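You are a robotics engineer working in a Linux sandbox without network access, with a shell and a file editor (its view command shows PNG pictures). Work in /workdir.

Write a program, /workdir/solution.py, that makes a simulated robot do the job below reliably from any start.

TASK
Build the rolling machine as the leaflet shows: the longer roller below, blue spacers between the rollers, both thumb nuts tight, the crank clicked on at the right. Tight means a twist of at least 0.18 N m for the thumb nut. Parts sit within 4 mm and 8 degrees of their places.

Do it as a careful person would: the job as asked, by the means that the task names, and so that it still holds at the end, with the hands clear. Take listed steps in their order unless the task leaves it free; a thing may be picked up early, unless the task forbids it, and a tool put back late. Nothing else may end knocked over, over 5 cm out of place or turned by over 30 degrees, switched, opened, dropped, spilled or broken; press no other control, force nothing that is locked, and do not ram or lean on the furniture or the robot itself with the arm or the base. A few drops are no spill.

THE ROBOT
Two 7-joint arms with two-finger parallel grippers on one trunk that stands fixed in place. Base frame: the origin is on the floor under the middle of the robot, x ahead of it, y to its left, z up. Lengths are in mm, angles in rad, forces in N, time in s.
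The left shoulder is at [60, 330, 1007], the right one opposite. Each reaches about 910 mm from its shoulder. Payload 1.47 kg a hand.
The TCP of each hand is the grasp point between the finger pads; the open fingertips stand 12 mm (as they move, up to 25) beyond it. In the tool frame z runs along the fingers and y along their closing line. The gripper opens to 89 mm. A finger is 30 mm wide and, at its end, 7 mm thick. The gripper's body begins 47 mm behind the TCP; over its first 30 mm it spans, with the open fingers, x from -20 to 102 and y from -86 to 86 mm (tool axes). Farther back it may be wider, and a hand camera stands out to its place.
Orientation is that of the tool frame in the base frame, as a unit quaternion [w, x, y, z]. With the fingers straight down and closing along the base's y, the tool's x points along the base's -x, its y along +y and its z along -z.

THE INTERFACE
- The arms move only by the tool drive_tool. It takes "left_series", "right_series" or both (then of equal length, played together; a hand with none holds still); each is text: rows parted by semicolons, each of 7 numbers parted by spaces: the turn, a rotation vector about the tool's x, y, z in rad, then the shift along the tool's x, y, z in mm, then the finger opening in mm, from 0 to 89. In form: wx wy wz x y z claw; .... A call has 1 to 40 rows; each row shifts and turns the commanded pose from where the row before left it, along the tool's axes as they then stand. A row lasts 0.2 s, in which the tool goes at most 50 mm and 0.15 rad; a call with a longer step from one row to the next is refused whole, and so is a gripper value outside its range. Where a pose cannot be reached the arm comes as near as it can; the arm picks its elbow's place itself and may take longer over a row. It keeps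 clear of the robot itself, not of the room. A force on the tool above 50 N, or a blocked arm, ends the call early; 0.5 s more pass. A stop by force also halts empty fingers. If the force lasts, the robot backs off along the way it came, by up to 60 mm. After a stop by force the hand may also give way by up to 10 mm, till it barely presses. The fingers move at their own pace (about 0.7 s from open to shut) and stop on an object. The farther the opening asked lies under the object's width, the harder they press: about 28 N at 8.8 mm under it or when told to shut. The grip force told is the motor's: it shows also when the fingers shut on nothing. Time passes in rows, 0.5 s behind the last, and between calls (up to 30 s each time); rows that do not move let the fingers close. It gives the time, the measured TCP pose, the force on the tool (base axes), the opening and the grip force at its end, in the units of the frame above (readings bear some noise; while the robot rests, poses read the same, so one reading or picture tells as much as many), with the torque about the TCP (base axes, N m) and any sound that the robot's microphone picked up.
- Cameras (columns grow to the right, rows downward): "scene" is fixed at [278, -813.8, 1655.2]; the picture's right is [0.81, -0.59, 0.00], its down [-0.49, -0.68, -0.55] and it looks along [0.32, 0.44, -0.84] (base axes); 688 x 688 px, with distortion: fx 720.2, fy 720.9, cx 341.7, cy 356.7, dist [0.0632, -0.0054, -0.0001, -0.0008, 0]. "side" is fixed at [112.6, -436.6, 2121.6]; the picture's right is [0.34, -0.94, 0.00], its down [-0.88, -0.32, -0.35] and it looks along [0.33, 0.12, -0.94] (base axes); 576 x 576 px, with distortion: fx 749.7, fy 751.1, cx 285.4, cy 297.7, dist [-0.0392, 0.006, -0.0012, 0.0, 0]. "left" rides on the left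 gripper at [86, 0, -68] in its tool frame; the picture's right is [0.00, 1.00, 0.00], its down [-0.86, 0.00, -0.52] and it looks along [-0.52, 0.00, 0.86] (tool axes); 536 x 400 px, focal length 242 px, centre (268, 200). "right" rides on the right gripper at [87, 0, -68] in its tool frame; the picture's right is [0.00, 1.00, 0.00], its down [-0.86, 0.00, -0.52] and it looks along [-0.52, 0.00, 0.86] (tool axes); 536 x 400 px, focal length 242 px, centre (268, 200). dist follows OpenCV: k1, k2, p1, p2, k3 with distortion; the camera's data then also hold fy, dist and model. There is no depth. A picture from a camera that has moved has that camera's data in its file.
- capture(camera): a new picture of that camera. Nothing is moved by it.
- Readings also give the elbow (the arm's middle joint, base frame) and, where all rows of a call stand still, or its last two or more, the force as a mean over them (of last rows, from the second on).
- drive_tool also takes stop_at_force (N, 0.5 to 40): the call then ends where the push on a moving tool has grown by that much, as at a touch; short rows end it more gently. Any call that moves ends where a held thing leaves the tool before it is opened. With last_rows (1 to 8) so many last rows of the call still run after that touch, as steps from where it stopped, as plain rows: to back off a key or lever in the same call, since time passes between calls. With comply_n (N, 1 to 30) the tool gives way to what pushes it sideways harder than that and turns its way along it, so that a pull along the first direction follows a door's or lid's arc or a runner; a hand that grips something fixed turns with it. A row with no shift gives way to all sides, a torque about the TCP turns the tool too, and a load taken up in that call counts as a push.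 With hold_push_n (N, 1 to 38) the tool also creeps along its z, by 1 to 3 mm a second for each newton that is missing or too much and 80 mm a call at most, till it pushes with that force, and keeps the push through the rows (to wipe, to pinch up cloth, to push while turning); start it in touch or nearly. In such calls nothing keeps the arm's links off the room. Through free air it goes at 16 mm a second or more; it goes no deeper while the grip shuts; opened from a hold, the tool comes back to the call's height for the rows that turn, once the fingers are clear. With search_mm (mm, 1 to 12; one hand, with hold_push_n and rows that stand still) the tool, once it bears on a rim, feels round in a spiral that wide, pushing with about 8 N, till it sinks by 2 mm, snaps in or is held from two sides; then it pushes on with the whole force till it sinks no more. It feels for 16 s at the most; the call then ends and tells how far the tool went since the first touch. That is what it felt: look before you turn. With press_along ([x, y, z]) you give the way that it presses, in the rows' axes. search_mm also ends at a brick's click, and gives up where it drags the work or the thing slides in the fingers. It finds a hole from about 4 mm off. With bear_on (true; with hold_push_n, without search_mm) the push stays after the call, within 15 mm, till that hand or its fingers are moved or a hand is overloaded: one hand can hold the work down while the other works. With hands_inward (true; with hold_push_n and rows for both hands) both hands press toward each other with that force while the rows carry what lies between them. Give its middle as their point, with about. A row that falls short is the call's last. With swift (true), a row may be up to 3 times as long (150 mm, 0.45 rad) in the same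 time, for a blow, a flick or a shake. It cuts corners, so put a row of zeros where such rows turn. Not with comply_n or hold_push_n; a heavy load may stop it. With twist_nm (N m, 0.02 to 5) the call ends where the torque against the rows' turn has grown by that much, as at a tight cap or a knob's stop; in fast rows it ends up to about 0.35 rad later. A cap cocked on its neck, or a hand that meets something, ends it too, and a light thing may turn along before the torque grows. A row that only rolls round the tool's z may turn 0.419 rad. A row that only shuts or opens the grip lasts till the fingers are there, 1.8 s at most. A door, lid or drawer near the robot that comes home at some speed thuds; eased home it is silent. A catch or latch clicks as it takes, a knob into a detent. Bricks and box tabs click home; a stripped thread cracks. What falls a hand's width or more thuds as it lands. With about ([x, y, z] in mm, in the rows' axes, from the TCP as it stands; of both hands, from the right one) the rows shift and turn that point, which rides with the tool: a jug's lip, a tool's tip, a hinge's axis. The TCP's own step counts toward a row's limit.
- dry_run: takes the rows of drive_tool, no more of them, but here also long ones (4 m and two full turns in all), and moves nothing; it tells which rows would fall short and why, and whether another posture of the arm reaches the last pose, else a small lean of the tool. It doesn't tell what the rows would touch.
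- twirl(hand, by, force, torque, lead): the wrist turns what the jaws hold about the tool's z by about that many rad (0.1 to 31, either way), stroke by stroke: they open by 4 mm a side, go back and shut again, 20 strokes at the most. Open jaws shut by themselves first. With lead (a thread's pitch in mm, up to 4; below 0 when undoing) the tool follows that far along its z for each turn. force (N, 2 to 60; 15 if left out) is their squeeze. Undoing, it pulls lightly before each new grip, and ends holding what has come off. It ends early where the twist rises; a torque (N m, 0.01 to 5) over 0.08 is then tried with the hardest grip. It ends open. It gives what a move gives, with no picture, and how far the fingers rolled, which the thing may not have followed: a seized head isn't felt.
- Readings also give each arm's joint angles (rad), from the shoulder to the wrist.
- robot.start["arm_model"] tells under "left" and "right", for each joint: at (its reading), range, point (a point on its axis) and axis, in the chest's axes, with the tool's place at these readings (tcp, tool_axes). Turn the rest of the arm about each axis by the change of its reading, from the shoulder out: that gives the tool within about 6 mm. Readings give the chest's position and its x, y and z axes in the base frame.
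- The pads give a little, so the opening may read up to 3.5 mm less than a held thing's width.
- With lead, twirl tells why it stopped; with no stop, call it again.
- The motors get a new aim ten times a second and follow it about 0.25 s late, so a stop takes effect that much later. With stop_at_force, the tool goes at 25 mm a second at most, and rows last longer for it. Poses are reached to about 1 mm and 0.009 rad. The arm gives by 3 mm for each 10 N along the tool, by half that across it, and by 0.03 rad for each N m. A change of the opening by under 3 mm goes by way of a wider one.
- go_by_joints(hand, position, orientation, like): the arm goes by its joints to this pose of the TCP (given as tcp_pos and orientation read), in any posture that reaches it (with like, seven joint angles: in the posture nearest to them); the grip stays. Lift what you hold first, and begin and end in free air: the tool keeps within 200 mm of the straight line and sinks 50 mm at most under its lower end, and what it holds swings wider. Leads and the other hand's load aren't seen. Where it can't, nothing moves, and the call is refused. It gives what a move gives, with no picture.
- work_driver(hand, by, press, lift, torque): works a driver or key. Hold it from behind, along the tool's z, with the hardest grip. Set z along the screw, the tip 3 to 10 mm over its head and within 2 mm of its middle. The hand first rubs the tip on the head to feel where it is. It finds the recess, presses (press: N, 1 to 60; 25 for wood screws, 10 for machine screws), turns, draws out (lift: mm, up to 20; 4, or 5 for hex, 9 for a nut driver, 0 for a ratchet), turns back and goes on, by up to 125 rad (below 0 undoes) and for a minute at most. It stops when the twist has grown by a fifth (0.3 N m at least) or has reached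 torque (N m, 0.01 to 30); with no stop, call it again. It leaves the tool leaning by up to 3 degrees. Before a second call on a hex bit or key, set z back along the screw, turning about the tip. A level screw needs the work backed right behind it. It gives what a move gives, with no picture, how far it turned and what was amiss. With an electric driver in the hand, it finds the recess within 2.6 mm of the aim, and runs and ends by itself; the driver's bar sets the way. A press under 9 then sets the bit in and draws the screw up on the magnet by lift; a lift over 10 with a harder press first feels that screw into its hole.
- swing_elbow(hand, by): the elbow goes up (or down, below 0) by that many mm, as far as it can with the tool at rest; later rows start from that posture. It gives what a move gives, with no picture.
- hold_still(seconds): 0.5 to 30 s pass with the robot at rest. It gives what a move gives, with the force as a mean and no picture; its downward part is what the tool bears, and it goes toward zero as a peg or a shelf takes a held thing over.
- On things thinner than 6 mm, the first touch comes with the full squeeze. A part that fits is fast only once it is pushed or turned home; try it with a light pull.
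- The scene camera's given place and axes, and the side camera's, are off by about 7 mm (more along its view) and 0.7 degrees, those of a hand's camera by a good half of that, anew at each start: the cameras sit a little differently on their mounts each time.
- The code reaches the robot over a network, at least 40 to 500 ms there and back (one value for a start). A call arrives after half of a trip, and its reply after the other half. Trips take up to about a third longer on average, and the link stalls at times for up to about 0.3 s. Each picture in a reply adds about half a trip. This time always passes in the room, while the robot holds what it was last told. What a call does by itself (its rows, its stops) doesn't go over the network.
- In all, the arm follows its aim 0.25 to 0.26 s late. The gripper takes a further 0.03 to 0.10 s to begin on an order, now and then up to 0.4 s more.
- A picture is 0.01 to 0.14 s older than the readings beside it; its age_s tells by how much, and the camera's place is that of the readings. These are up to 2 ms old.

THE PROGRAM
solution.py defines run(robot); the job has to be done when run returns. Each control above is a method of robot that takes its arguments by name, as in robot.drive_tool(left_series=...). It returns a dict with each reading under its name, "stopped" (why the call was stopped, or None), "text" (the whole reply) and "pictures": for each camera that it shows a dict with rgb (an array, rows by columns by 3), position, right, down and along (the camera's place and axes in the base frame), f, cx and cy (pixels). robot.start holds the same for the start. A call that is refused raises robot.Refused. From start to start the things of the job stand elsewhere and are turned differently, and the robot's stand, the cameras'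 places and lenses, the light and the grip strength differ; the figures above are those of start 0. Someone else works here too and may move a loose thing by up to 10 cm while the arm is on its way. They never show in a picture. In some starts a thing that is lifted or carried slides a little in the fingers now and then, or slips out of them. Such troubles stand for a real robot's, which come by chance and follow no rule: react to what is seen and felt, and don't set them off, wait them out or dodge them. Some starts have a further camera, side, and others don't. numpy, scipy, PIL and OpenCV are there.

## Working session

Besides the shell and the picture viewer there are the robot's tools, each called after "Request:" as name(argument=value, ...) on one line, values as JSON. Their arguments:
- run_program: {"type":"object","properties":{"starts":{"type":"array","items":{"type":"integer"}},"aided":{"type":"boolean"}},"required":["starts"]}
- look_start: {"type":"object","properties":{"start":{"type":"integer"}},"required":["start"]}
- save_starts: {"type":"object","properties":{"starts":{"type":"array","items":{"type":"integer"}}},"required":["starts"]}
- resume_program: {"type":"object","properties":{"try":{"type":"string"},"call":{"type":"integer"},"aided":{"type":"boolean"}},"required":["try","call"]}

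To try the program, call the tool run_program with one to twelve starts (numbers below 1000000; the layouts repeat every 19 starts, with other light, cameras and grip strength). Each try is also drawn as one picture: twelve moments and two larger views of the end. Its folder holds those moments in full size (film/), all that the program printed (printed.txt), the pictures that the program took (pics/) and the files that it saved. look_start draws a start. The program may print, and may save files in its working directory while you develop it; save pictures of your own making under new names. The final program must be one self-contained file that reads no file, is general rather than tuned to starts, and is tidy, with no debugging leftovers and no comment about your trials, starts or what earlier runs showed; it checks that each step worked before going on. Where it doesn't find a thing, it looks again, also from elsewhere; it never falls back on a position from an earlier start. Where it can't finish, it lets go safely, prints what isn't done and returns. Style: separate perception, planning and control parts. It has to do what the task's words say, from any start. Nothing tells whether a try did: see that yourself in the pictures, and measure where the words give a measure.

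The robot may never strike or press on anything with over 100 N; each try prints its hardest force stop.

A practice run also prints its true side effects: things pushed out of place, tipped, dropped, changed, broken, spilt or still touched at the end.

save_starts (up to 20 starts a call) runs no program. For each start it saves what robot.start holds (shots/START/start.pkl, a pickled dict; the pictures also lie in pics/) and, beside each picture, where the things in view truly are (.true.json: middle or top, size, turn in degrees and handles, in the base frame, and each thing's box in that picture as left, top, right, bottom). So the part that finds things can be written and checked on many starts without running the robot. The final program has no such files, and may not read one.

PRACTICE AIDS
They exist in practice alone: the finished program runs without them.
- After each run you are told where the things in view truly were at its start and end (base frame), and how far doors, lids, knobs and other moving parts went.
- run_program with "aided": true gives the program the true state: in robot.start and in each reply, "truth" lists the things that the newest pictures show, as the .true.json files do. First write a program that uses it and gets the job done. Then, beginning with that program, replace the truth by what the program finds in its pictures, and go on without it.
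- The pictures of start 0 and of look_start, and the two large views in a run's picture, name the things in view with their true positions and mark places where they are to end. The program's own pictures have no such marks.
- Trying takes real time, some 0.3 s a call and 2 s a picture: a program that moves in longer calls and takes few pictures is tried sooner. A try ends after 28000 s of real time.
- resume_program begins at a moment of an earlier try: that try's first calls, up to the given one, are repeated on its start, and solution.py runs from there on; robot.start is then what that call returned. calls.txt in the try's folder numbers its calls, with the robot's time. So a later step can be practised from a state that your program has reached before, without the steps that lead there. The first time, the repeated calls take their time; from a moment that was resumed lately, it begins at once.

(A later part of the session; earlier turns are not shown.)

```bash
cd /workdir && cat src/20_perception.py
```

```text
# =============================================================================
# Perception
# =============================================================================
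def chroma(colours):
    """Log red/green and log blue/green: these don't change with brightness."""
    logs = np.log(colours + 5.0)
    return np.stack([logs[..., 0] - logs[..., 1], logs[..., 2] - logs[..., 1]], axis=-1)


def ramp(value, zero, one):
    return np.clip((value - zero) / (one - zero), 0, 1)


@dataclass
class Lens:
    """What is learnt of the hand camera: its offset on the mount, and the table's hue in it."""
    mount: np.ndarray = field(default_factory=lambda: np.zeros(6))
    table_hue: np.ndarray = field(default_factory=lambda: np.zeros(2))


TABLE_GUESS = 740.0
PALM_IN_VIEW = box((30, -50, -75), (45, 50, -53))
MATERIALS = {"frame": "red", "bridge plate": "red", "spacer": "blue", "pressure block": "brass", "crank": "grey",
             "thumb nut": "black", "drive roller": "grey", "plain roller": "grey", "feed plate": "grey"}


class View:
    """One picture of the hand camera, with the tool's pose and what the hand hides in it."""

    def __init__(self, picture, tool, opening, lens):
        self.image = picture["rgb"].astype(np.float32)
        self.size = np.array(self.image.shape[1::-1])
        u, _, v = np.linalg.svd(np.array([picture["right"], picture["down"], picture["along"]], float).T)
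        self.given = pose(picture["position"], u @ v)
        self.focal = picture["f"]
        self.centre = np.array([picture["cx"], picture["cy"]]) - 0.5
        self.tool, self.lens = tool, lens
        self.hand = placed([*gripper_shape(opening), PALM_IN_VIEW], tool)
        self._smooth = cv2.GaussianBlur(self.image, (0, 0), 0.8)
        self._maps = {}
        on_table = self.likeness("table") > 0.5
        self.table_light = np.median(self._smooth[on_table, 1]) if np.count_nonzero(on_table) > 2000 else 120.0

    @property
    def camera(self):
        return nudged(self.given, self.lens.mount)

    def project(self, points, camera=None):
        local = apply(inverse(self.camera if camera is None else camera), points)
        return local[..., :2] / np.maximum(local[..., 2:], 4.0) * self.focal + self.centre

    def on_level(self, pixel, z):
        """The point at height z that the pixel shows."""
        camera = self.camera
        ray = camera[:3, :3] @ np.append((np.asarray(pixel) - self.centre) / self.focal, 1)
        return camera[:3, 3] + ray * (z - camera[2, 3]) / min(ray[2], -1e-3)

    def scale_at(self, point):
        """Pixels per mm."""
        return self.focal / max(apply(inverse(self.camera), point)[2], 20.0)

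    def shows(self, point, margin=0):
        pixel = self.project(point)
        ahead = apply(inverse(self.camera), point)[2] > 20
        return ahead and np.all(pixel > margin) and np.all(pixel < self.size - 1 - margin)

    def silhouette(self, solids, grow=0):
        mask = np.zeros(self.image.shape[:2], np.uint8)
        for solid in solids:
            hull = cv2.convexHull(self.project(solid).astype(np.float32))
            cv2.fillConvexPoly(mask, np.int32(np.round(hull * 8)), 1, shift=3)
        if grow:
            mask = cv2.dilate(mask, cv2.getStructuringElement(cv2.MORPH_ELLIPSE, (2 * grow + 1,) * 2))
        return mask > 0

    def likeness_of(self, colours, material):
        """From 0 to 1: how much the colours look like the material."""
        hue = chroma(colours) - self.lens.table_hue
        red, blue, light = hue[..., 0], hue[..., 1], colours[..., 1]
        if material == "table":
            return ramp(np.abs(red), 0.09, 0.04) * ramp(np.abs(blue), 0.14, 0.07) * ramp(light, 25, 45)
        if material == "red":
            return ramp(red + 1.2 * np.minimum(blue, 0), 0.2, 0.5) * ramp(red, 0.3, 0.6)
        if material == "blue":
            return ramp(blue - red, 0.15, 0.55)
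        if material == "brass":
            return np.maximum(ramp(-blue - 1.1 * np.abs(red), 0.04, 0.25), ramp(light, 205, 230))
        light = light / self.table_light
        neutral = ramp(red + 0.5 * blue, 0.04, 0.12) * ramp(red, -0.05, 0.03)
        if material == "black":
            neutral = neutral * ramp(light, 0.95, 0.7)
        return np.maximum(neutral, ramp(light, 0.5, 0.33)) * ramp(np.abs(red - blue), 0.6, 0.35)

    def likeness(self, material):
        if material not in self._maps:
            self._maps[material] = self.likeness_of(self._smooth, material).astype(np.float32)
        return self._maps[material]


def learn_table_hue(image):
    """The table is the greenest of the large, lit areas."""
    colours = cv2.GaussianBlur(np.float32(image), (0, 0), 2).reshape(-1, 3)
    hues = chroma(colours[colours[:, 1] > np.percentile(colours[:, 1], 45)])
    return np.median(hues[hues[:, 0] < np.percentile(hues[:, 0], 55)], axis=0)


def outline(view, solids, covers=(), spacing=2.5):
    """Points on the outline of the solids, with their pixels and outward normals in the picture."""
    camera = view.camera
    hulls = []
    for solid in [*solids, *covers]:
        pixels = view.project(solid, camera)
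        order = cv2.convexHull(pixels.astype(np.float32), returnPoints=False).ravel()
        sides = np.roll(pixels[order], -1, axis=0) - pixels[order]
        lengths = np.maximum(np.linalg.norm(sides, axis=1), 1e-9)
        hulls.append((solid[order], pixels[order], lengths, np.c_[sides[:, 1], -sides[:, 0]] / lengths[:, None]))
    found = []
    for number, (corners, _, lengths, normals) in enumerate(hulls[:len(solids)]):
        depths = apply(inverse(camera), corners)[:, 2]
        if depths.min() < 15:
            continue
        run = np.r_[0, np.cumsum(lengths)]
        stations = np.arange(spacing / 2, run[-1], spacing)
        side = np.searchsorted(run, stations) - 1
        after = (side + 1) % len(corners)
        share = (stations - run[side]) / lengths[side]
        share = share / depths[after] / (share / depths[after] + (1 - share) / depths[side])
        points = corners[side] + (corners[after] - corners[side]) * share[:, None]
        pixels, normals = view.project(points, camera), normals[side]
        keep = np.all((pixels > 4) & (pixels < view.size - 5), axis=1)
        for other, (_, starts, _, faces) in enumerate(hulls):
            if other != number:
                margin = -0.3 if other < len(solids) else 2.0
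                limits = (starts * faces).sum(axis=1)
                keep &= (pixels @ faces.T - limits).max(axis=1) > margin
                keep &= ((pixels + 2.5 * normals) @ faces.T - limits).max(axis=1) > 0.5
        found.append((points[keep], pixels[keep], normals[keep]))
    return [np.concatenate(column) for column in zip(*found)] if found else [np.zeros((0, n)) for n in (3, 2, 2)]


def find_edges(view, pixels, normals, reach, material):
    """Where the material ends along each normal (px from the given pixel), and how clearly (0 to 1)."""
    steps = np.arange(-reach - 3, reach + 3.01, 0.5)
    grid = (pixels[:, None] + normals[:, None] * steps[None, :, None]).astype(np.float32)
    colours = cv2.remap(view.image, grid[..., 0], grid[..., 1], cv2.INTER_LINEAR, borderMode=cv2.BORDER_REPLICATE)
    windows = np.lib.stride_tricks.sliding_window_view(colours, 13, axis=1)
    inner, outer = windows[..., 1:4].mean(axis=-1), windows[..., 9:12].mean(axis=-1)
    clarity = view.likeness_of(inner, material) - view.likeness_of(outer, material)
    dimmer = ramp((outer[..., 1] + 5) / (inner[..., 1] + 5), 1.1, 1.4) * view.likeness_of(outer, "table")
    clarity = np.maximum(clarity, dimmer)
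    contrast = np.linalg.norm(windows[..., 4:6].mean(axis=-1) - windows[..., 7:9].mean(axis=-1), axis=-1)
    merit = clarity * np.sqrt(contrast / (inner + outer + 10).mean(axis=-1)) / (1 + 0.5 * (steps[6:-6] / reach) ** 2)
    rows, best = np.arange(len(pixels)), merit.argmax(axis=1)
    inner, outer, window = inner[rows, best], outer[rows, best], windows[rows, best]
    change = inner - outer
    share = np.einsum("nck,nc->nk", window - outer[..., None], change) / ((change ** 2).sum(axis=1)[:, None] + 1e-6)
    return steps[best + 6] + np.clip((share[:, 2:11].sum(axis=1) - 4.5) * 0.5, -1.5, 1.5), clarity[rows, best]


def robust_solve(residuals, start, prior, spread, softness, rounds=3):
    """Gauss-Newton with Cauchy weights; the unknowns are held to `prior` within `spread`."""
    free = np.flatnonzero(spread)
    x = start.copy()
    for _ in range(rounds):
        values = residuals(x)
        slopes = np.array([(residuals(x + 1e-3 * spread * np.eye(len(x))[k]) - values) * 1e3 for k in free]).T
        weights = 1 / (1 + (values / softness) ** 2)
        normal = slopes.T @ (slopes * weights[:, None]) + np.eye(len(free))
        pull = slopes.T @ (weights * values) + (x - prior)[free] / spread[free]
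        x[free] -= spread[free] * np.linalg.solve(normal, pull)
    return x


@dataclass
class Fit:
    pose: np.ndarray
    support: float      # the share of the visible outline that was found in the pictures
    points: int         # how many outline points were visible


def fit_outline(views, shape, material, guess, spread, reach, covers=(), calibrate=False):
    """Moves the shape from `guess` till its outline lies on the edges in the views.

    `spread` tells how far it may be off along (mm) and about (degrees) its own axes, `reach` how far (mm)
    edges are sought. With `calibrate` the camera's place on its mount is fitted as well.
    """
    lens = views[0].lens
    spread = np.r_[spread[:3], np.radians(spread[3:]), [5, 5, 8, 0.01, 0.01, 0.01] if calibrate else np.zeros(6)]
    x, prior = np.r_[np.zeros(6), lens.mount], np.zeros(12)
    support, visible = 0.0, 0
    for stage in (reach, reach, reach / 2, reach / 4, 0, 0):
        current = nudged(guess, x)
        seen, visible = [], 0
        for view in views:
            points, pixels, normals = outline(view, placed(shape, current), [*view.hand, *covers])
            visible += len(points)
            if len(points):
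                pixel_reach = np.ceil(max(2.0, stage * view.scale_at(current[:3, 3])))
                offsets, clarity = find_edges(view, pixels, normals, pixel_reach, material)
                good = clarity > 0.3
                edges = pixels + normals * offsets[:, None]
                seen.append((view, apply(inverse(current), points[good]), edges[good], normals[good], pixel_reach))
        if sum(len(entry[1]) for entry in seen) < 8:
            return Fit(guess, 0.0, visible)

        def residuals(values):
            moved = nudged(guess, values)
            return np.concatenate([((view.project(apply(moved, local), nudged(view.given, values[6:])) - edges)
                                    * normals).sum(axis=1) for view, local, edges, normals, _ in seen])

        x = robust_solve(residuals, x, prior, spread, max(entry[4] for entry in seen) / 4)
        lens.mount = x[6:].copy()
        support = np.count_nonzero(np.abs(residuals(x)) < 1.0) / visible
    return Fit(nudged(guess, x), support, visible)


def likeness_within(views, solids, material, covers=()):
    """The mean likeness of what the views show where the solids would be; None if they show too little."""
    values = [view.likeness(material)[view.silhouette(solids) & ~view.silhouette([*view.hand, *covers], 2)]
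              for view in views if view.shows(np.concatenate(solids).mean(axis=0))]
    values = np.concatenate(values) if values else []
    return float(np.mean(values)) if len(values) >= 12 else None


class TopMap:
    """A rectangle of the table on which the views are laid out, as seen from above."""
    CELL = 2.0

    def __init__(self, low, high):
        self.origin = np.array(low[:2], float)
        self.cells = tuple(int(n) for n in (np.array(high[:2]) - self.origin) / self.CELL)

    def points(self, z):
        flat = self.origin + np.moveaxis(np.indices(self.cells), 0, -1) * self.CELL
        return np.dstack([flat, np.full(self.cells, z)])

    def cell(self, points):
        cells = np.clip(np.int32((np.asarray(points)[..., :2] - self.origin) / self.CELL), 0, np.array(self.cells) - 1)
        return cells[..., 0], cells[..., 1]

    def layers(self, views, material, z, covers=()):
        """Each view's likeness to the material at height z, NaN where it doesn't show the cell."""
        points = self.points(z)
        layers = []
        for view in views:
            values = np.where(view.silhouette([*view.hand, *covers], 4), np.nan, view.likeness(material))
            pixels = view.project(points).astype(np.float32)
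            layers.append(cv2.remap(values, pixels[..., 0], pixels[..., 1], cv2.INTER_LINEAR, borderValue=np.nan))
        return np.array(layers)

    def agreed(self, views, material, z, covers=()):
        """High where the views that show a cell agree on the material."""
        layers = self.layers(views, material, z, covers)
        mean = np.nansum(layers, axis=0) / np.maximum(np.isfinite(layers).sum(axis=0), 1)
        return np.float32(mean + np.nan_to_num(np.fmin.reduce(layers))) / 2

    def footprint(self, shape, yaw, radius):
        mask = np.zeros((2 * radius + 1,) * 2, np.uint8)
        for solid in placed(shape, pose(rotation=turn(Z, yaw))):
            hull = cv2.convexHull((solid[:, 1::-1] / self.CELL + radius).astype(np.float32))
            hull -= 0.2 * np.sign(hull - hull.mean(axis=0))
            cv2.fillConvexPoly(mask, np.int32(np.round(hull * 8)), 1, shift=3)
        return mask

    def matches(self, values, shape, yaws, count, allowed=True):
        """The best of the allowed places for the shape's footprint, as (score, x, y, yaw)."""
        radius = int(max(np.linalg.norm(solid[:, :2], axis=1).max() for solid in shape) / self.CELL) + 5
        best, best_yaw = np.full(values.shape, -1.0), np.zeros(values.shape)
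        for yaw in yaws:
            inside = self.footprint(shape, yaw, radius)
            ring = cv2.dilate(inside, np.ones((7, 7), np.uint8)) - inside
            score = cv2.filter2D(values, -1, np.float32(inside / inside.sum() - ring / ring.sum()),
                                 borderType=cv2.BORDER_CONSTANT)
            best_yaw[score > best] = yaw
            best = np.maximum(best, np.where(allowed, score, -1.0))
        found = []
        for _ in range(count):
            cell = np.unravel_index(best.argmax(), best.shape)
            found.append((best[cell], *(self.origin + self.CELL * np.array(cell)), best_yaw[cell]))
            taken = np.zeros(np.add(best.shape, 2 * radius), np.uint8)
            window = tuple(slice(k, k + 2 * radius + 1) for k in cell)
            taken[window] = self.footprint(shape, best_yaw[cell], radius)
            best[cv2.dilate(taken, np.ones((7, 7), np.uint8))[radius:-radius, radius:-radius] > 0] = -1.0
        return found


WORKSPACE = TopMap((200, -820), (950, 140))


def find_frame(views):
    """The frame's rough pose, found by its base plate."""
    fits = []
    for _, x, y, yaw in WORKSPACE.matches(WORKSPACE.agreed(views, "red", TABLE_GUESS + 7), FRAME[:1], range(-28, 29, 4), 2):
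        fits.append(fit_outline(views, FRAME, "red", pose((x, y, TABLE_GUESS), turn(Z, yaw)), (20, 20, 10, 0, 0, 5), 15))
    return max(fits, key=lambda fit: fit.support)


def find_leaflet(views, frame):
    """The leaflet's stand as a wedge, found by the edge at which the table ends behind the frame."""
    area = TopMap(frame[:3, 3] + (60, -330, 0), frame[:3, 3] + (400, 330, 0))
    layers = area.layers(views, "table", frame[2, 3], placed(FRAME, frame))
    hidden = np.uint8(np.nan_to_num(np.fmax.reduce(layers)) < 0.3)
    hidden = cv2.morphologyEx(hidden, cv2.MORPH_OPEN, np.ones((15, 15), np.uint8))
    columns = np.arange(area.cells[1])
    depth = np.cumprod(hidden[::-1], axis=0).sum(axis=0)
    edge = area.origin + area.CELL * np.c_[area.cells[0] - depth, columns]
    behind = np.abs(edge[:, 1] - frame[1, 3]) < 50
    slope, offset = np.polyfit(edge[behind, 1], edge[behind, 0], 1)
    on_line = edge[np.abs(edge[:, 0] - offset - slope * edge[:, 1]) < 12, 1]
    low, high = on_line.min() - 10, on_line.max() + 10
    corners = [(offset + slope * y + back, y, frame[2, 3] + up) for y in (low, high) for back, up in ((0, 0), (155, 275), (300, 0))]
    return np.array(corners)


@dataclass(eq=False)
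class Part:
    kind: str
    pose: np.ndarray
    support: float = 1.0

    @property
    def solids(self):
        return placed(SHAPES[self.kind], self.pose)

    @property
    def middle(self):
        return np.concatenate(self.solids).mean(axis=0)


def refit(views, part, covers, reach=4.0, rise=0.5):
    """The part's pose once more, as it rests: free to slide and turn, and to be `rise` higher or lower."""
    upright = pose(part.pose[:3, 3])
    shape = placed(SHAPES[part.kind], inverse(upright) @ part.pose)
    yaw = 0 if part.kind == "thumb nut" else 15
    fit = fit_outline(views, shape, MATERIALS[part.kind], upright, (reach, reach, rise, 0, 0, yaw), reach, covers)
    return Part(part.kind, fit.pose @ inverse(upright) @ part.pose, fit.support if fit.points > 15 else 0.0)


def clearest(views, solids, covers, count=4):
    """The views that show the solids largest and least hidden."""
    def worth(view):
        mask = view.silhouette(solids)
        free = np.count_nonzero(mask & ~view.silhouette([*view.hand, *covers], 2)) / max(np.count_nonzero(mask), 1)
        framed = np.mean([view.shows(point, 5) for point in corners[::max(len(corners) // 12, 1)]])
        return (free * framed) ** 4 * view.scale_at(corners[0])

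    corners = np.concatenate(solids)
    ranked = sorted(((worth(view), number) for number, view in enumerate(views) if view.shows(corners.mean(axis=0))))
    return [views[number] for value, number in ranked[::-1][:count] if value > 0.01]


def tell_roller(views, roller, covers):
    """The roller under its right name and the right way round, told by how far its ends reach."""
    votes = np.nansum(WORKSPACE.layers(views, "grey", roller.pose[2, 3], covers) - 0.6, axis=0) - 0.05

    def score(part):
        cells = np.argwhere(WORKSPACE.footprint(SHAPES[part.kind], heading(part.pose[:, 0]), 60)) - 59.5
        return votes[WORKSPACE.cell(part.pose[:2, 3] + cells * WORKSPACE.CELL)].sum()

    return max((Part(kind, roller.pose @ pose((0, shift, 0), turn(Z, yaw))) for shift in range(-24, 25, 2)
                for kind, yaw in (("plain roller", 0), ("drive roller", 0), ("drive roller", 180))), key=score)


def find_long_parts(views, kind, table, allowed, covers):
    """Rollers and plates are found by their footprints."""
    sought = "plain roller" if "roller" in kind else kind
    rest = pose((0, 0, table + (22 if "roller" in kind else 20)))
    shape = placed(SHAPES[sought], rest)
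    values = WORKSPACE.agreed(views, MATERIALS[kind], shape[0][:, 2].mean(), covers)
    found = []
    for score, x, y, yaw in WORKSPACE.matches(values, shape, range(0, 180, 3), 4, allowed):
        part = Part(sought, pose((x, y, 0), turn(Z, yaw)) @ rest)
        chosen = clearest(views, part.solids, covers) if score > 0.35 else []
        if chosen:
            part = refit(chosen, part, covers, 6.0)
            if "roller" in kind:
                part = refit(chosen, tell_roller(chosen, part, covers), covers)
            part.support *= likeness_within(chosen, part.solids, MATERIALS[kind], covers) or 0
            found.append(part)
    return [part for part in found if part.kind == kind]


def centre_of(mask):
    moments = cv2.moments(np.uint8(mask), True)
    return np.array([moments["m10"], moments["m01"]]) / max(moments["m00"], 1)


def match_blob(view, kind, place):
    """Ways in which the part may lie at the place, as (overlap with the blob in the picture, part)."""
    labels = cv2.connectedComponents(np.uint8(view.likeness(MATERIALS[kind]) > 0.5))[1]
    touched = labels[view.silhouette([box(place + (-6, -6, 3), place + (6, 6, 9))])]
    if not touched.any():
        return []
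    blob = labels == np.bincount(touched[touched > 0]).argmax()
    middle = view.on_level(centre_of(blob), place[2] + 8)
    ways = []
    for lie, yaws in LIES[kind]:
        for yaw in yaws:
            part = Part(kind, pose(place, turn(Z, yaw)) @ lie)
            part.pose = shifted(part.pose, middle - view.on_level(centre_of(view.silhouette(part.solids)), place[2] + 8))
            mask = view.silhouette(part.solids)
            ways.append((np.count_nonzero(mask & blob) / np.count_nonzero(mask | blob), part))
    return sorted(ways, key=lambda way: -way[0])


def find_bare_table(views, table, covers):
    """Two maps: where the bare table is seen, and what lies within the table's edges."""
    seen = np.nan_to_num(np.fmax.reduce(WORKSPACE.layers(views, "table", table, covers))) > 0.5
    _, labels, sizes, _ = cv2.connectedComponentsWithStats(cv2.morphologyEx(np.uint8(seen), cv2.MORPH_OPEN, np.ones((5, 5))))
    bare = np.uint8(labels == 1 + sizes[1:, cv2.CC_STAT_AREA].argmax())
    return bare, cv2.fillConvexPoly(np.zeros_like(bare), cv2.convexHull(cv2.findNonZero(bare)), 1)


def find_small_parts(views, kind, table, bare, within, covers):
    """Small parts are blobs of their material with some bare table round them."""
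    values = WORKSPACE.agreed(views, MATERIALS[kind], table + 6, covers) * cv2.erode(within, np.ones((7, 7)))
    values = cv2.blur(values, (7, 7)) * ramp(cv2.blur(np.float32(bare | 1 - within), (45, 45)), 0.35, 0.5)
    found = []
    for _ in range(10):
        cell = np.unravel_index(values.argmax(), values.shape)
        if values[cell] < 0.35:
            break
        cv2.circle(values, (int(cell[1]), int(cell[0])), 12, 0, -1)
        place = WORKSPACE.points(table)[cell]
        chosen = clearest(views, [box(place - (15, 15, 0), place + 15)], covers)
        ways = sorted((way for view in chosen[:3] for way in match_blob(view, kind, place)[:2]), key=lambda way: -way[0])
        tries = [(overlap, refit(chosen, part, covers)) for overlap, part in ways[:3] if overlap > 0.45]
        if tries:
            overlap, part = max(tries, key=lambda entry: entry[0] * entry[1].support)
            part.support *= overlap ** 0.5
            found.append(part)
    return found


def overlap(part, other):
    """Whether two parts claim the same place."""
    points = apply(part.pose, shape_points(part.kind))[::5]
    gaps = KDTree(apply(other.pose, shape_points(other.kind))).query(points)[0]
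    return np.mean(gaps < 5) > 0.25


def fit_held(view, part):
    """The held part (given in tool axes) as the view shows it; it may have slid on the pads."""
    shape = placed(SHAPES[part.kind], pose(rotation=part.pose[:3, :3]))
    guess = view.tool @ pose(part.pose[:3, 3])
    near, far = (fit_outline([view], shape, MATERIALS[part.kind], guess, spread, reach)
                 for spread, reach in (((1.5, 1, 1, 1, 2, 1), 3), ((5, 1, 5, 1, 8, 1), 9)))
    fit = far if far.support > near.support + 0.1 else near
    note("  in hand", near.points, near.support, inverse(guess) @ near.pose, far.support, inverse(guess) @ far.pose)
    return Part(part.kind, inverse(view.tool) @ fit.pose @ pose(rotation=part.pose[:3, :3]), fit.support)


def in_front(view, part, solids):
    """Those of the solids that hide some of the part."""
    eye = view.camera[:3, 3]
    rays = apply(part.pose, shape_points(part.kind))[::3] - eye
    hiding = []
    for solid in solids:
        faces = ConvexHull(solid).equations
        slopes = rays @ faces[:, :3].T
        shares = -(faces[:, :3] @ eye + faces[:, 3]) / np.where(slopes == 0, 1e-9, slopes)
        enter, leave = np.where(slopes < 0, shares, 0).max(axis=1), np.where(slopes >= 0, shares, 2).min(axis=1)
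        if np.any((enter < leave) & (enter < 0.985)):
            hiding.append(solid)
    return hiding


def presence(view, part, others):
    """From 0 to 1: how well the view shows the part's material where the part is to be."""
    return likeness_within([view], part.solids, MATERIALS[part.kind], in_front(view, part, others)) or 0.0


LIES = {"spacer": [(pose(), range(0, 180, 15))], "pressure block": [(pose(), range(0, 180, 15))],
        "thumb nut": [(pose(), [0])], "crank": [(pose((-21, 0, 0)), range(0, 360, 12))]}


@dataclass
class Scene:
    """What is known of the table and the things on it."""
    frame: np.ndarray
    leaflet: list = field(default_factory=list)
    loose: list = field(default_factory=list)
    built: list = field(default_factory=list)
    room: np.ndarray = None     # for each cell of the workspace: how far it is from the table's edge

    @property
    def table(self):
        return self.frame[2, 3]

    @property
    def machine(self):
        return [*placed(FRAME + STUDS + PINS, self.frame), *(solid for part in self.built for solid in part.solids)]

    @property
    def covers(self):
        """The solids that may hide a loose part; the base plate is too low for that."""
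        return self.machine[1:] + self.leaflet

    def obstacles(self, without=None):
        """Points on all things."""
        points = [apply(part.pose, shape_points(part.kind)) for part in self.loose + self.built if part is not without]
        points += [surface_points(self.leaflet, 12.0)] if self.leaflet else []
        return np.concatenate([apply(self.frame, shape_points("frame")), *points])

    def update(self, views, kinds):
        """Finds the loose parts of these kinds anew, and lists the best seen first."""
        covers = self.covers
        bare, within = find_bare_table(views, self.table, covers)
        self.room = cv2.distanceTransform(within, cv2.DIST_L2, 3) * WORKSPACE.CELL
        off_frame = np.any(np.abs(apply(inverse(self.frame), WORKSPACE.points(0))[..., :2]) > (60, 100), axis=-1)
        found = []
        for kind in kinds:
            if kind in LONG_PARTS:
                found += find_long_parts(views, kind, self.table, off_frame & (self.room > 25), covers)
            else:
                found += find_small_parts(views, kind, self.table, bare, within, covers)
        self.loose = []
        for part in sorted(found, key=lambda part: -part.support):
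            if part.support > 0.3 and not any(overlap(part, other) for other in self.loose):
                self.loose.append(part)
```

```bash
cd /workdir && cat src/30_planning.py src/40_control.py
```

```text
# =============================================================================
# Planning
# =============================================================================
class Kinematics:
    """The arm's joint angles for a tool pose, in the posture with the elbow up."""
    USUAL = np.array([0.0, -0.3, 0.0, 1.9, 0.0, 1.0, 0.0])

    def __init__(self, start, name):
        model = start["arm_model"][name]
        chest = np.array(start["chest position"])
        self.at, self.limits = np.array(model["at"]), np.array(model["range"])
        self.axes = np.array(model["axis"]) / np.linalg.norm(model["axis"], axis=1)[:, None]
        self.points = np.array(model["point"]) + chest
        self.tool = pose(model["tcp"] + chest, Rotation.from_matrix(np.array(model["tool_axes"]).T).as_matrix())

    def forward(self, angles):
        """The tool's pose and its Jacobian, with lengths in units of 300 mm."""
        chain, axes, points = np.eye(4), [], []
        turns = Rotation.from_rotvec(self.axes * (angles - self.at)[:, None]).as_matrix()
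        for axis, point, rotation in zip(self.axes, self.points, turns):
            axes.append(chain[:3, :3] @ axis)
            points.append(apply(chain, point))
            chain = chain @ pose(point - rotation @ point, rotation)
        tool = chain @ self.tool
        return tool, np.r_[np.cross(axes, tool[:3, 3] - np.array(points)).T / 300, np.array(axes).T]

    def bearing(self, tool):
        return heading(apply(tool, (0, 0, -250)) - self.points[0])

    def side(self, tool, roll=0.0):
        """The camera's heading, counted on from the arm's as the wrist, at about `roll` rad, has turned it."""
        expected = self.bearing(tool) - np.degrees(roll)
        return expected + (heading(tool[:3, 1]) + 90 - expected + 180) % 360 - 180

    def solve(self, tool, margin=0.1):
        """Joint angles that keep clear of the limits and of a stretched elbow; None where there are none."""
        bearing = self.bearing(tool)
        usual = self.USUAL + np.radians([bearing, 0, 0, 0, 0, 0, bearing - self.side(tool)])
        low, high = self.limits[:, 0] + margin, self.limits[:, 1] - margin
        low[3] = 0.72
        angles = usual.copy()
        for step in range(40):
            reached, jacobian = self.forward(angles)
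            error = np.r_[(tool[:3, 3] - reached[:3, 3]) / 300, rotation_vector(tool @ inverse(reached))]
            if step > 10 and np.abs(error).max() < 0.003:
                return angles
            drift = 0.4 * (usual - angles) * [0, 0, 1, 0, 0, 0, 0] if step < 10 else np.zeros(7)
            change = drift + jacobian.T @ np.linalg.solve(jacobian @ jacobian.T + 0.003 * np.eye(6), error - jacobian @ drift)
            angles = np.clip(angles + change / max(1, np.abs(change).max() / 0.4), low, high)
        return None


def hand_shape(opening):
    return [*gripper_shape(opening), PALM, CAMERA_BODY]


@functools.cache
def hand_points(opening):
    return surface_points(hand_shape(opening), 12.0)


@functools.cache
def hand_faces(opening):
    return [ConvexHull(solid).equations for solid in hand_shape(opening)]


def clearance(tool, opening, obstacles):
    """The least gap between the hand and the obstacles' points."""
    local = apply(inverse(tool), obstacles)
    local = local[np.all(np.abs(local - (30, 0, -110)) < (100, 110, 170), axis=1)]
    gaps = [(local @ faces[:, :3].T + faces[:, 3]).max(axis=1).min() for faces in hand_faces(opening) if len(local)]
    return min(gaps, default=25.0)


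def route(scene, start, goal, sides, body, via=()):
    """Poses from over the start to over the goal, on which the points of `body` pass well above all things.

    `sides` are the camera's headings at both ends; `via` are places on the table to pass over.
    """
    obstacles = scene.obstacles()
    relief = np.full(WORKSPACE.cells, scene.table + 45, np.float32)
    np.maximum.at(relief, WORKSPACE.cell(obstacles), obstacles[:, 2])
    relief = cv2.dilate(relief, cv2.getStructuringElement(cv2.MORPH_ELLIPSE, (21, 21))) + 18

    corners = np.array([point[:2] for point in (start[:3, 3], *via, goal[:3, 3])])
    run = np.r_[0, np.cumsum(np.linalg.norm(np.diff(corners, axis=0), axis=1) + 1e-6)]
    leans = Rotation.from_matrix([turn(Z, -side) @ tool[:3, :3] for side, tool in zip(sides, (start, goal))])
    angle = np.hypot(sides[1] - sides[0], np.degrees((leans[0].inv() * leans[1]).magnitude()))
    shares = np.linspace(0, 1, int(max(run[-1] / 33, angle / 7.5)) + 2)
    path = [pose([*(np.interp(share * run[-1], run, axis) for axis in corners.T), 0],
                 turn(Z, np.interp(share, (0, 1), sides)) @ Slerp((0, 1), leans)(share).as_matrix()) for share in shares]

    heights = np.array([(relief[WORKSPACE.cell(points)] - points[:, 2]).max() for points in (apply(tool, body) for tool in path)])
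    heights[[0, -1]] = np.maximum(heights[[0, -1]], (start[2, 3], goal[2, 3]))
    for first, last in itertools.combinations(range(len(path)), 2):
        heights[first:last + 1] = np.maximum(heights[first:last + 1], np.linspace(*heights[[first, last]], last - first + 1))
    return [shifted(tool, height * Z) for tool, height in zip(path, heights)]


def way_in(kind):
    """Shifts from its seat, in the frame's axes, at which the part is looked at, brought on, lined up and let go."""
    level = seat(kind, 0)[2, 3]
    if kind == "crank":
        return np.outer([STUB_END - STUB_ROOT + 12, STUB_END - STUB_ROOT + 4, 0], -Y)
    if kind == "feed plate":
        return np.array([(-12, 0, STUD_TOP + 8 - level), (-12, 0, PIN_TOP + 8 - level), (0, 0, PIN_TOP + 8 - level), (0, 0, 0)])
    if kind in SLIDERS:
        return np.outer(POST_TOP - level + np.array([24, 2, 8.5 - SHAPES[kind][0][:, 2].max()]), Z)
    over = (POST_TOP + 17 if "roller" in kind else STUD_TOP + 3) - level
    return np.outer([over + 8, over, 0], Z)


@dataclass(eq=False)
class Grip:
    tool: np.ndarray    # the tool's pose in the part's axes
    width: float
    opening: float      # on the way to the part
    cost: float = 0.0

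    @property
    def release(self):
        """The opening for letting go."""
        return self.width + 6


def grip_at(point, depth, side, tilt, width, opening, cost=0.0, aside=0.0):
    """A grip that has the part's `point` `depth` behind the shut fingertips and `aside` towards the camera."""
    tool = pose(point, hand_axes(side, tilt)) @ pose((-aside, 0, depth - fingertip(width)))
    return Grip(tool, width, opening, cost)


def fitting_grips(kind):
    """Grips in which the part can be put into the machine."""
    if "roller" in kind:
        return [grip_at((0, 0, 0), 7, side, 15, 28, 46) for side in (90, -90)]
    if kind == "bridge plate":
        return [grip_at((0, 0, 4), depth, side, tilt, 56, 74, cost) for side in (90, -90)
                for depth, tilt, cost in ((9, 0, 0), (9, 15, 1), (9, 30, 2), (3, 0, 2))]
    if kind == "feed plate":
        return [grip_at((0, y, 16), 10.5 - tilt / 5, side, tilt, 6, 20, abs(tilt - 10) / 10, -tilt / 4)
                for y in (66.5, -66.5) for side in (0, 180) for tilt in (0, 10, 20)]
    if kind == "thumb nut":
        return [grip_at((0, 0, 14), 11, side, 0, 27.5, 44) for side in range(0, 360, 30)]
    if kind == "crank":
        return [grip_at((0, 0, 12.5), 6, 0, 45, 22, 40, aside=-7)]
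    return [grip_at((0, 0, SHAPES[kind][0][:, 2].max()), 7.5, side, 0, 14, 30) for side in (0, 180)]


@functools.cache
def carrying_grips(kind):
    """Grips that will do for laying a small part somewhere else."""
    if kind in LONG_PARTS:
        return []
    if kind in SLIDERS:
        holds = [(0, 2, side, 24 if side % 180 else 14) for side in range(0, 360, 90)]
    elif kind == "crank":
        holds = [(*hold, side, width) for side in range(0, 360, 30) for *hold, width in ((0, 3, 22), (CRANK_THROW, 22, 16))]
    else:
        holds = [(0, 2, side, 27.5) for side in range(0, 360, 30)]
    grips = []
    for (x, lowest, side, width), tilt in itertools.product(holds, (0, 15, -15, 30, 45)):
        aside = np.clip(-tilt / 5, -7, 7)
        level = lowest + (15.5 - abs(aside)) * np.sin(np.radians(abs(tilt)))
        grips.append(grip_at((x, 0, level), 0, side, tilt, width, width + 16, abs(tilt) / 15 + x / 30, aside))
    return [grip for grip in grips if clearance(grip.tool, grip.opening, shape_points(kind)) > 3]


LOOK_HEIGHTS = (70, 30)


def taking_cost(kinematics, obstacles, table, place, grip):
    """How awkward it is to come down on a part at the place with this grip; infinite where it can't be done."""
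    tools = [shifted(place @ grip.tool, height * Z) for height in (0, 15, *LOOK_HEIGHTS)]
    fingers, body = (np.concatenate(placed(shape, tools[0]))[:, 2].min() - table
                     for shape in (gripper_shape(grip.width), [PALM, CAMERA_BODY]))
    if fingers < 0 or body < 8:
        return np.inf
    gap = min(clearance(tool, grip.opening, obstacles) for tool in tools)
    if gap < 1.5:
        return np.inf
    postures = [kinematics.solve(tool) for tool in (tools[0], tools[2])]
    if any(angles is None for angles in postures):
        return np.inf
    return grip.cost + 0.3 * abs(postures[0][6]) + 0.5 * abs(postures[0][4]) + (12 - min(gap, 12)) / 4


def near(points, place, radius):
    return points[np.linalg.norm(points[:, :2] - place[:2, 3], axis=1) < radius]


def plan_fitting(kinematics, scene, part, end):
    """The best grip, and the part's seat in the frame's axes as it suits that grip; None if there is none."""
    obstacles = scene.obstacles(part)
    round_part, round_frame = near(obstacles, part.pose, 300), near(obstacles, scene.frame, 300)
    takings = [(taking_cost(kinematics, round_part, scene.table, part.pose, grip), grip) for grip in fitting_grips(part.kind)]
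    options = []
    for cost, grip in sorted(takings, key=lambda taking: taking[0]):
        for symmetry in symmetries(part.kind):
            target = seat(part.kind, end) @ symmetry
            tools = [scene.frame @ shifted(target, shift) @ grip.tool for shift in way_in(part.kind)]
            roll = abs(np.radians(kinematics.bearing(tools[-1]) - kinematics.side(tools[-1])))
            if np.isfinite(cost) and roll < 2.6:
                options.append((cost + roll, grip, target, tools))
    for _, grip, target, tools in sorted(options, key=lambda option: option[0]):
        if all(kinematics.solve(tool) is not None and clearance(tool, grip.release, round_frame) > 0 for tool in tools):
            return grip, target
    return None


def plan_moving(kinematics, scene, part):
    """A grip and a bare spot to lay the part on, so that it can be taken for fitting; None if there is none."""
    obstacles = scene.obstacles(part)

    def cost(place, grip):
        return taking_cost(kinematics, near(obstacles, place, 300), scene.table, place, grip)

    grips = sorted(((cost(part.pose, grip), grip) for grip in carrying_grips(part.kind)), key=lambda option: option[0])
    spots = apply(scene.frame, [(x, y, 0) for y in (-250, -290, -210, -330) for x in (-20, -70, 30, -120)])
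    for spot in spots[scene.room[WORKSPACE.cell(spots)] > 60]:
        places = [pose(spot, turn(Z, yaw)) for yaw in range(0, 360, 30)]
        places = [place for place in places if not any(len(near(obstacles, place @ pose(solid.mean(axis=0)), 35))
                                                       for solid in SHAPES[part.kind])]
        places = [(min(cost(place, grip) for grip in fitting_grips(part.kind)[:4]), place) for place in places]
        options = [(first + cost(place, grip) + last, grip, place)
                   for first, grip in grips[:4] for last, place in places if np.isfinite(first + last)]
        best = min(options, key=lambda option: option[0], default=[np.inf])
        if np.isfinite(best[0]):
            return best[1:]
    return None


def camera_pose(position, side, tilt):
    """The tool pose that brings the camera to the position."""
    return pose(position, hand_axes(side, tilt)) @ pose(-CAMERA_IN_TOOL)


# =============================================================================
# Control
# =============================================================================
class Mishap(Exception):
    """A step didn't go as planned; the job may try it again."""


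class Hand:
    """Moves of one arm.

    Rows count from the commanded pose, which isn't told, and the joints stick and slip around it.
    So `aim` estimates it from the rows sent and the poses read, with `doubt` as its variance.
    """
    STICKING = 0.4

    def __init__(self, robot, name):
        self.robot, self.name = robot, name
        self.opening = OPEN
        self.held_width = None
        self.take(robot.start)

    def reading(self, key):
        return self.reply[f"{self.name}_{key}"]

    @property
    def pose(self):
        w, x, y, z = self.reading("orientation")
        return pose(self.reading("tcp_pos"), Rotation.from_quat([x, y, z, w]).as_matrix())

    @property
    def width(self):
        return self.reading("gripper_width")

    @property
    def angles(self):
        return np.array(self.reading("joint angles"))

    def take(self, reply):
        """Takes the reply of a call after which the commanded pose is known from the reading alone."""
        self.reply = reply
        self.aim, self.doubt = self.pose, self.STICKING ** 2

    def check_hold(self):
        if self.held_width and self.width < 0.5 * self.held_width:
            self.held_width = None
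            self.take(self.reply)
            raise Mishap("it slipped out of the fingers")

    def drive(self, rows, **options):
        """Plays rows of turn and shift; False if they were cut short."""
        for first in range(0, len(rows), 40):
            series = "; ".join(" ".join(f"{value:.5f}" for value in (*row, self.opening)) for row in rows[first:first + 40])
            self.reply = self.robot.drive_tool(**{f"{self.name}_series": series}, **options)
            self.check_hold()
            if self.reply["stopped"]:
                self.take(self.reply)
                return False
        return True

    def move(self, *goals, step=45.0, **options):
        """Goes through the poses on straight lines, `step` mm to a row at most; False if it was cut short."""
        rows = []
        for goal in goals:
            spin, shift = rotation_vector(inverse(self.aim) @ goal), goal[:3, 3] - self.aim[:3, 3]
            count = int(max(np.linalg.norm(shift) / step, np.linalg.norm(spin) / 0.145)) + 1
            for number in range(count):
                axes = self.aim[:3, :3] @ Rotation.from_rotvec(spin * number / count).as_matrix()
                rows.append(np.r_[spin, axes.T @ shift] / count)
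            self.aim = goal
            self.doubt += (0.008 * np.linalg.norm(shift)) ** 2 + (3 * np.linalg.norm(spin)) ** 2 + 0.01
        if not self.drive(rows, **options):
            return False
        miss = inverse(self.aim) @ self.pose
        gain = 1.0 if np.linalg.norm(miss[:3, 3]) > 3 else self.doubt / (self.doubt + self.STICKING ** 2)
        self.aim = nudged(self.aim, gain * np.r_[miss[:3, 3], rotation_vector(miss)])
        self.doubt = gain * self.STICKING ** 2
        return True

    def go(self, *goals, force=8.0):
        """Goes slowly through poses near things, and expects no touch."""
        if not self.move(*goals, step=10, stop_at_force=force):
            raise Mishap("the hand met something")

    def settle(self, goal, rounds=4):
        """Goes to a near pose as exactly as the arm can."""
        for _ in range(rounds):
            self.go(goal)
            distance, angle = difference(self.pose, goal)
            if distance < 0.5 and angle < 0.3 and self.doubt < 0.08:
                break
        if difference(self.pose, goal)[0] > 3:
            raise Mishap("the arm doesn't get there")

    def feel(self, by, force, step=2.0):
        """Goes by the given shift or till a touch; returns how far it went."""
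        start = self.aim[:3, 3]
        self.move(shifted(self.aim, by), step=step, stop_at_force=force)
        return (self.pose[:3, 3] - start) @ by / np.linalg.norm(by)

    def search(self, direction, force, radius):
        """Presses along the direction and feels round for the hole; returns how far it went."""
        start = self.pose
        self.drive([np.zeros(6)] * 3, hold_push_n=force, search_mm=radius, press_along=(direction @ start[:3, :3]).tolist())
        self.take(self.reply)
        return (self.pose[:3, 3] - start[:3, 3]) @ direction

    def open(self, opening):
        self.opening, self.held_width = opening, None
        self.drive([np.zeros(6)])

    def grip(self, width):
        """Shuts the fingers; True if they stop on something of about that width."""
        self.open(0.0)
        if abs(self.width - width) < 2.5:
            self.held_width = self.width
        return self.held_width is not None

    def twirl(self, by, **options):
        """Turns what is between the fingers; returns why that stopped, if it did."""
        self.held_width = None
        self.take(self.robot.twirl(hand=self.name, by=by, **options))
        self.opening = self.width
        return self.reply["stopped"]

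    def swing(self, goal, angles):
        """Goes by the joints, into the posture nearest to the angles."""
        x, y, z, w = Rotation.from_matrix(goal[:3, :3]).as_quat().tolist()
        try:
            self.take(self.robot.go_by_joints(hand=self.name, position=goal[:3, 3].tolist(), orientation=[w, x, y, z],
                                              like=angles.tolist()))
        except self.robot.Refused as refusal:
            raise Mishap("the arm can't change its posture") from refusal
        self.check_hold()

    def picture(self):
        return self.robot.capture(camera=self.name)["pictures"][self.name]
```

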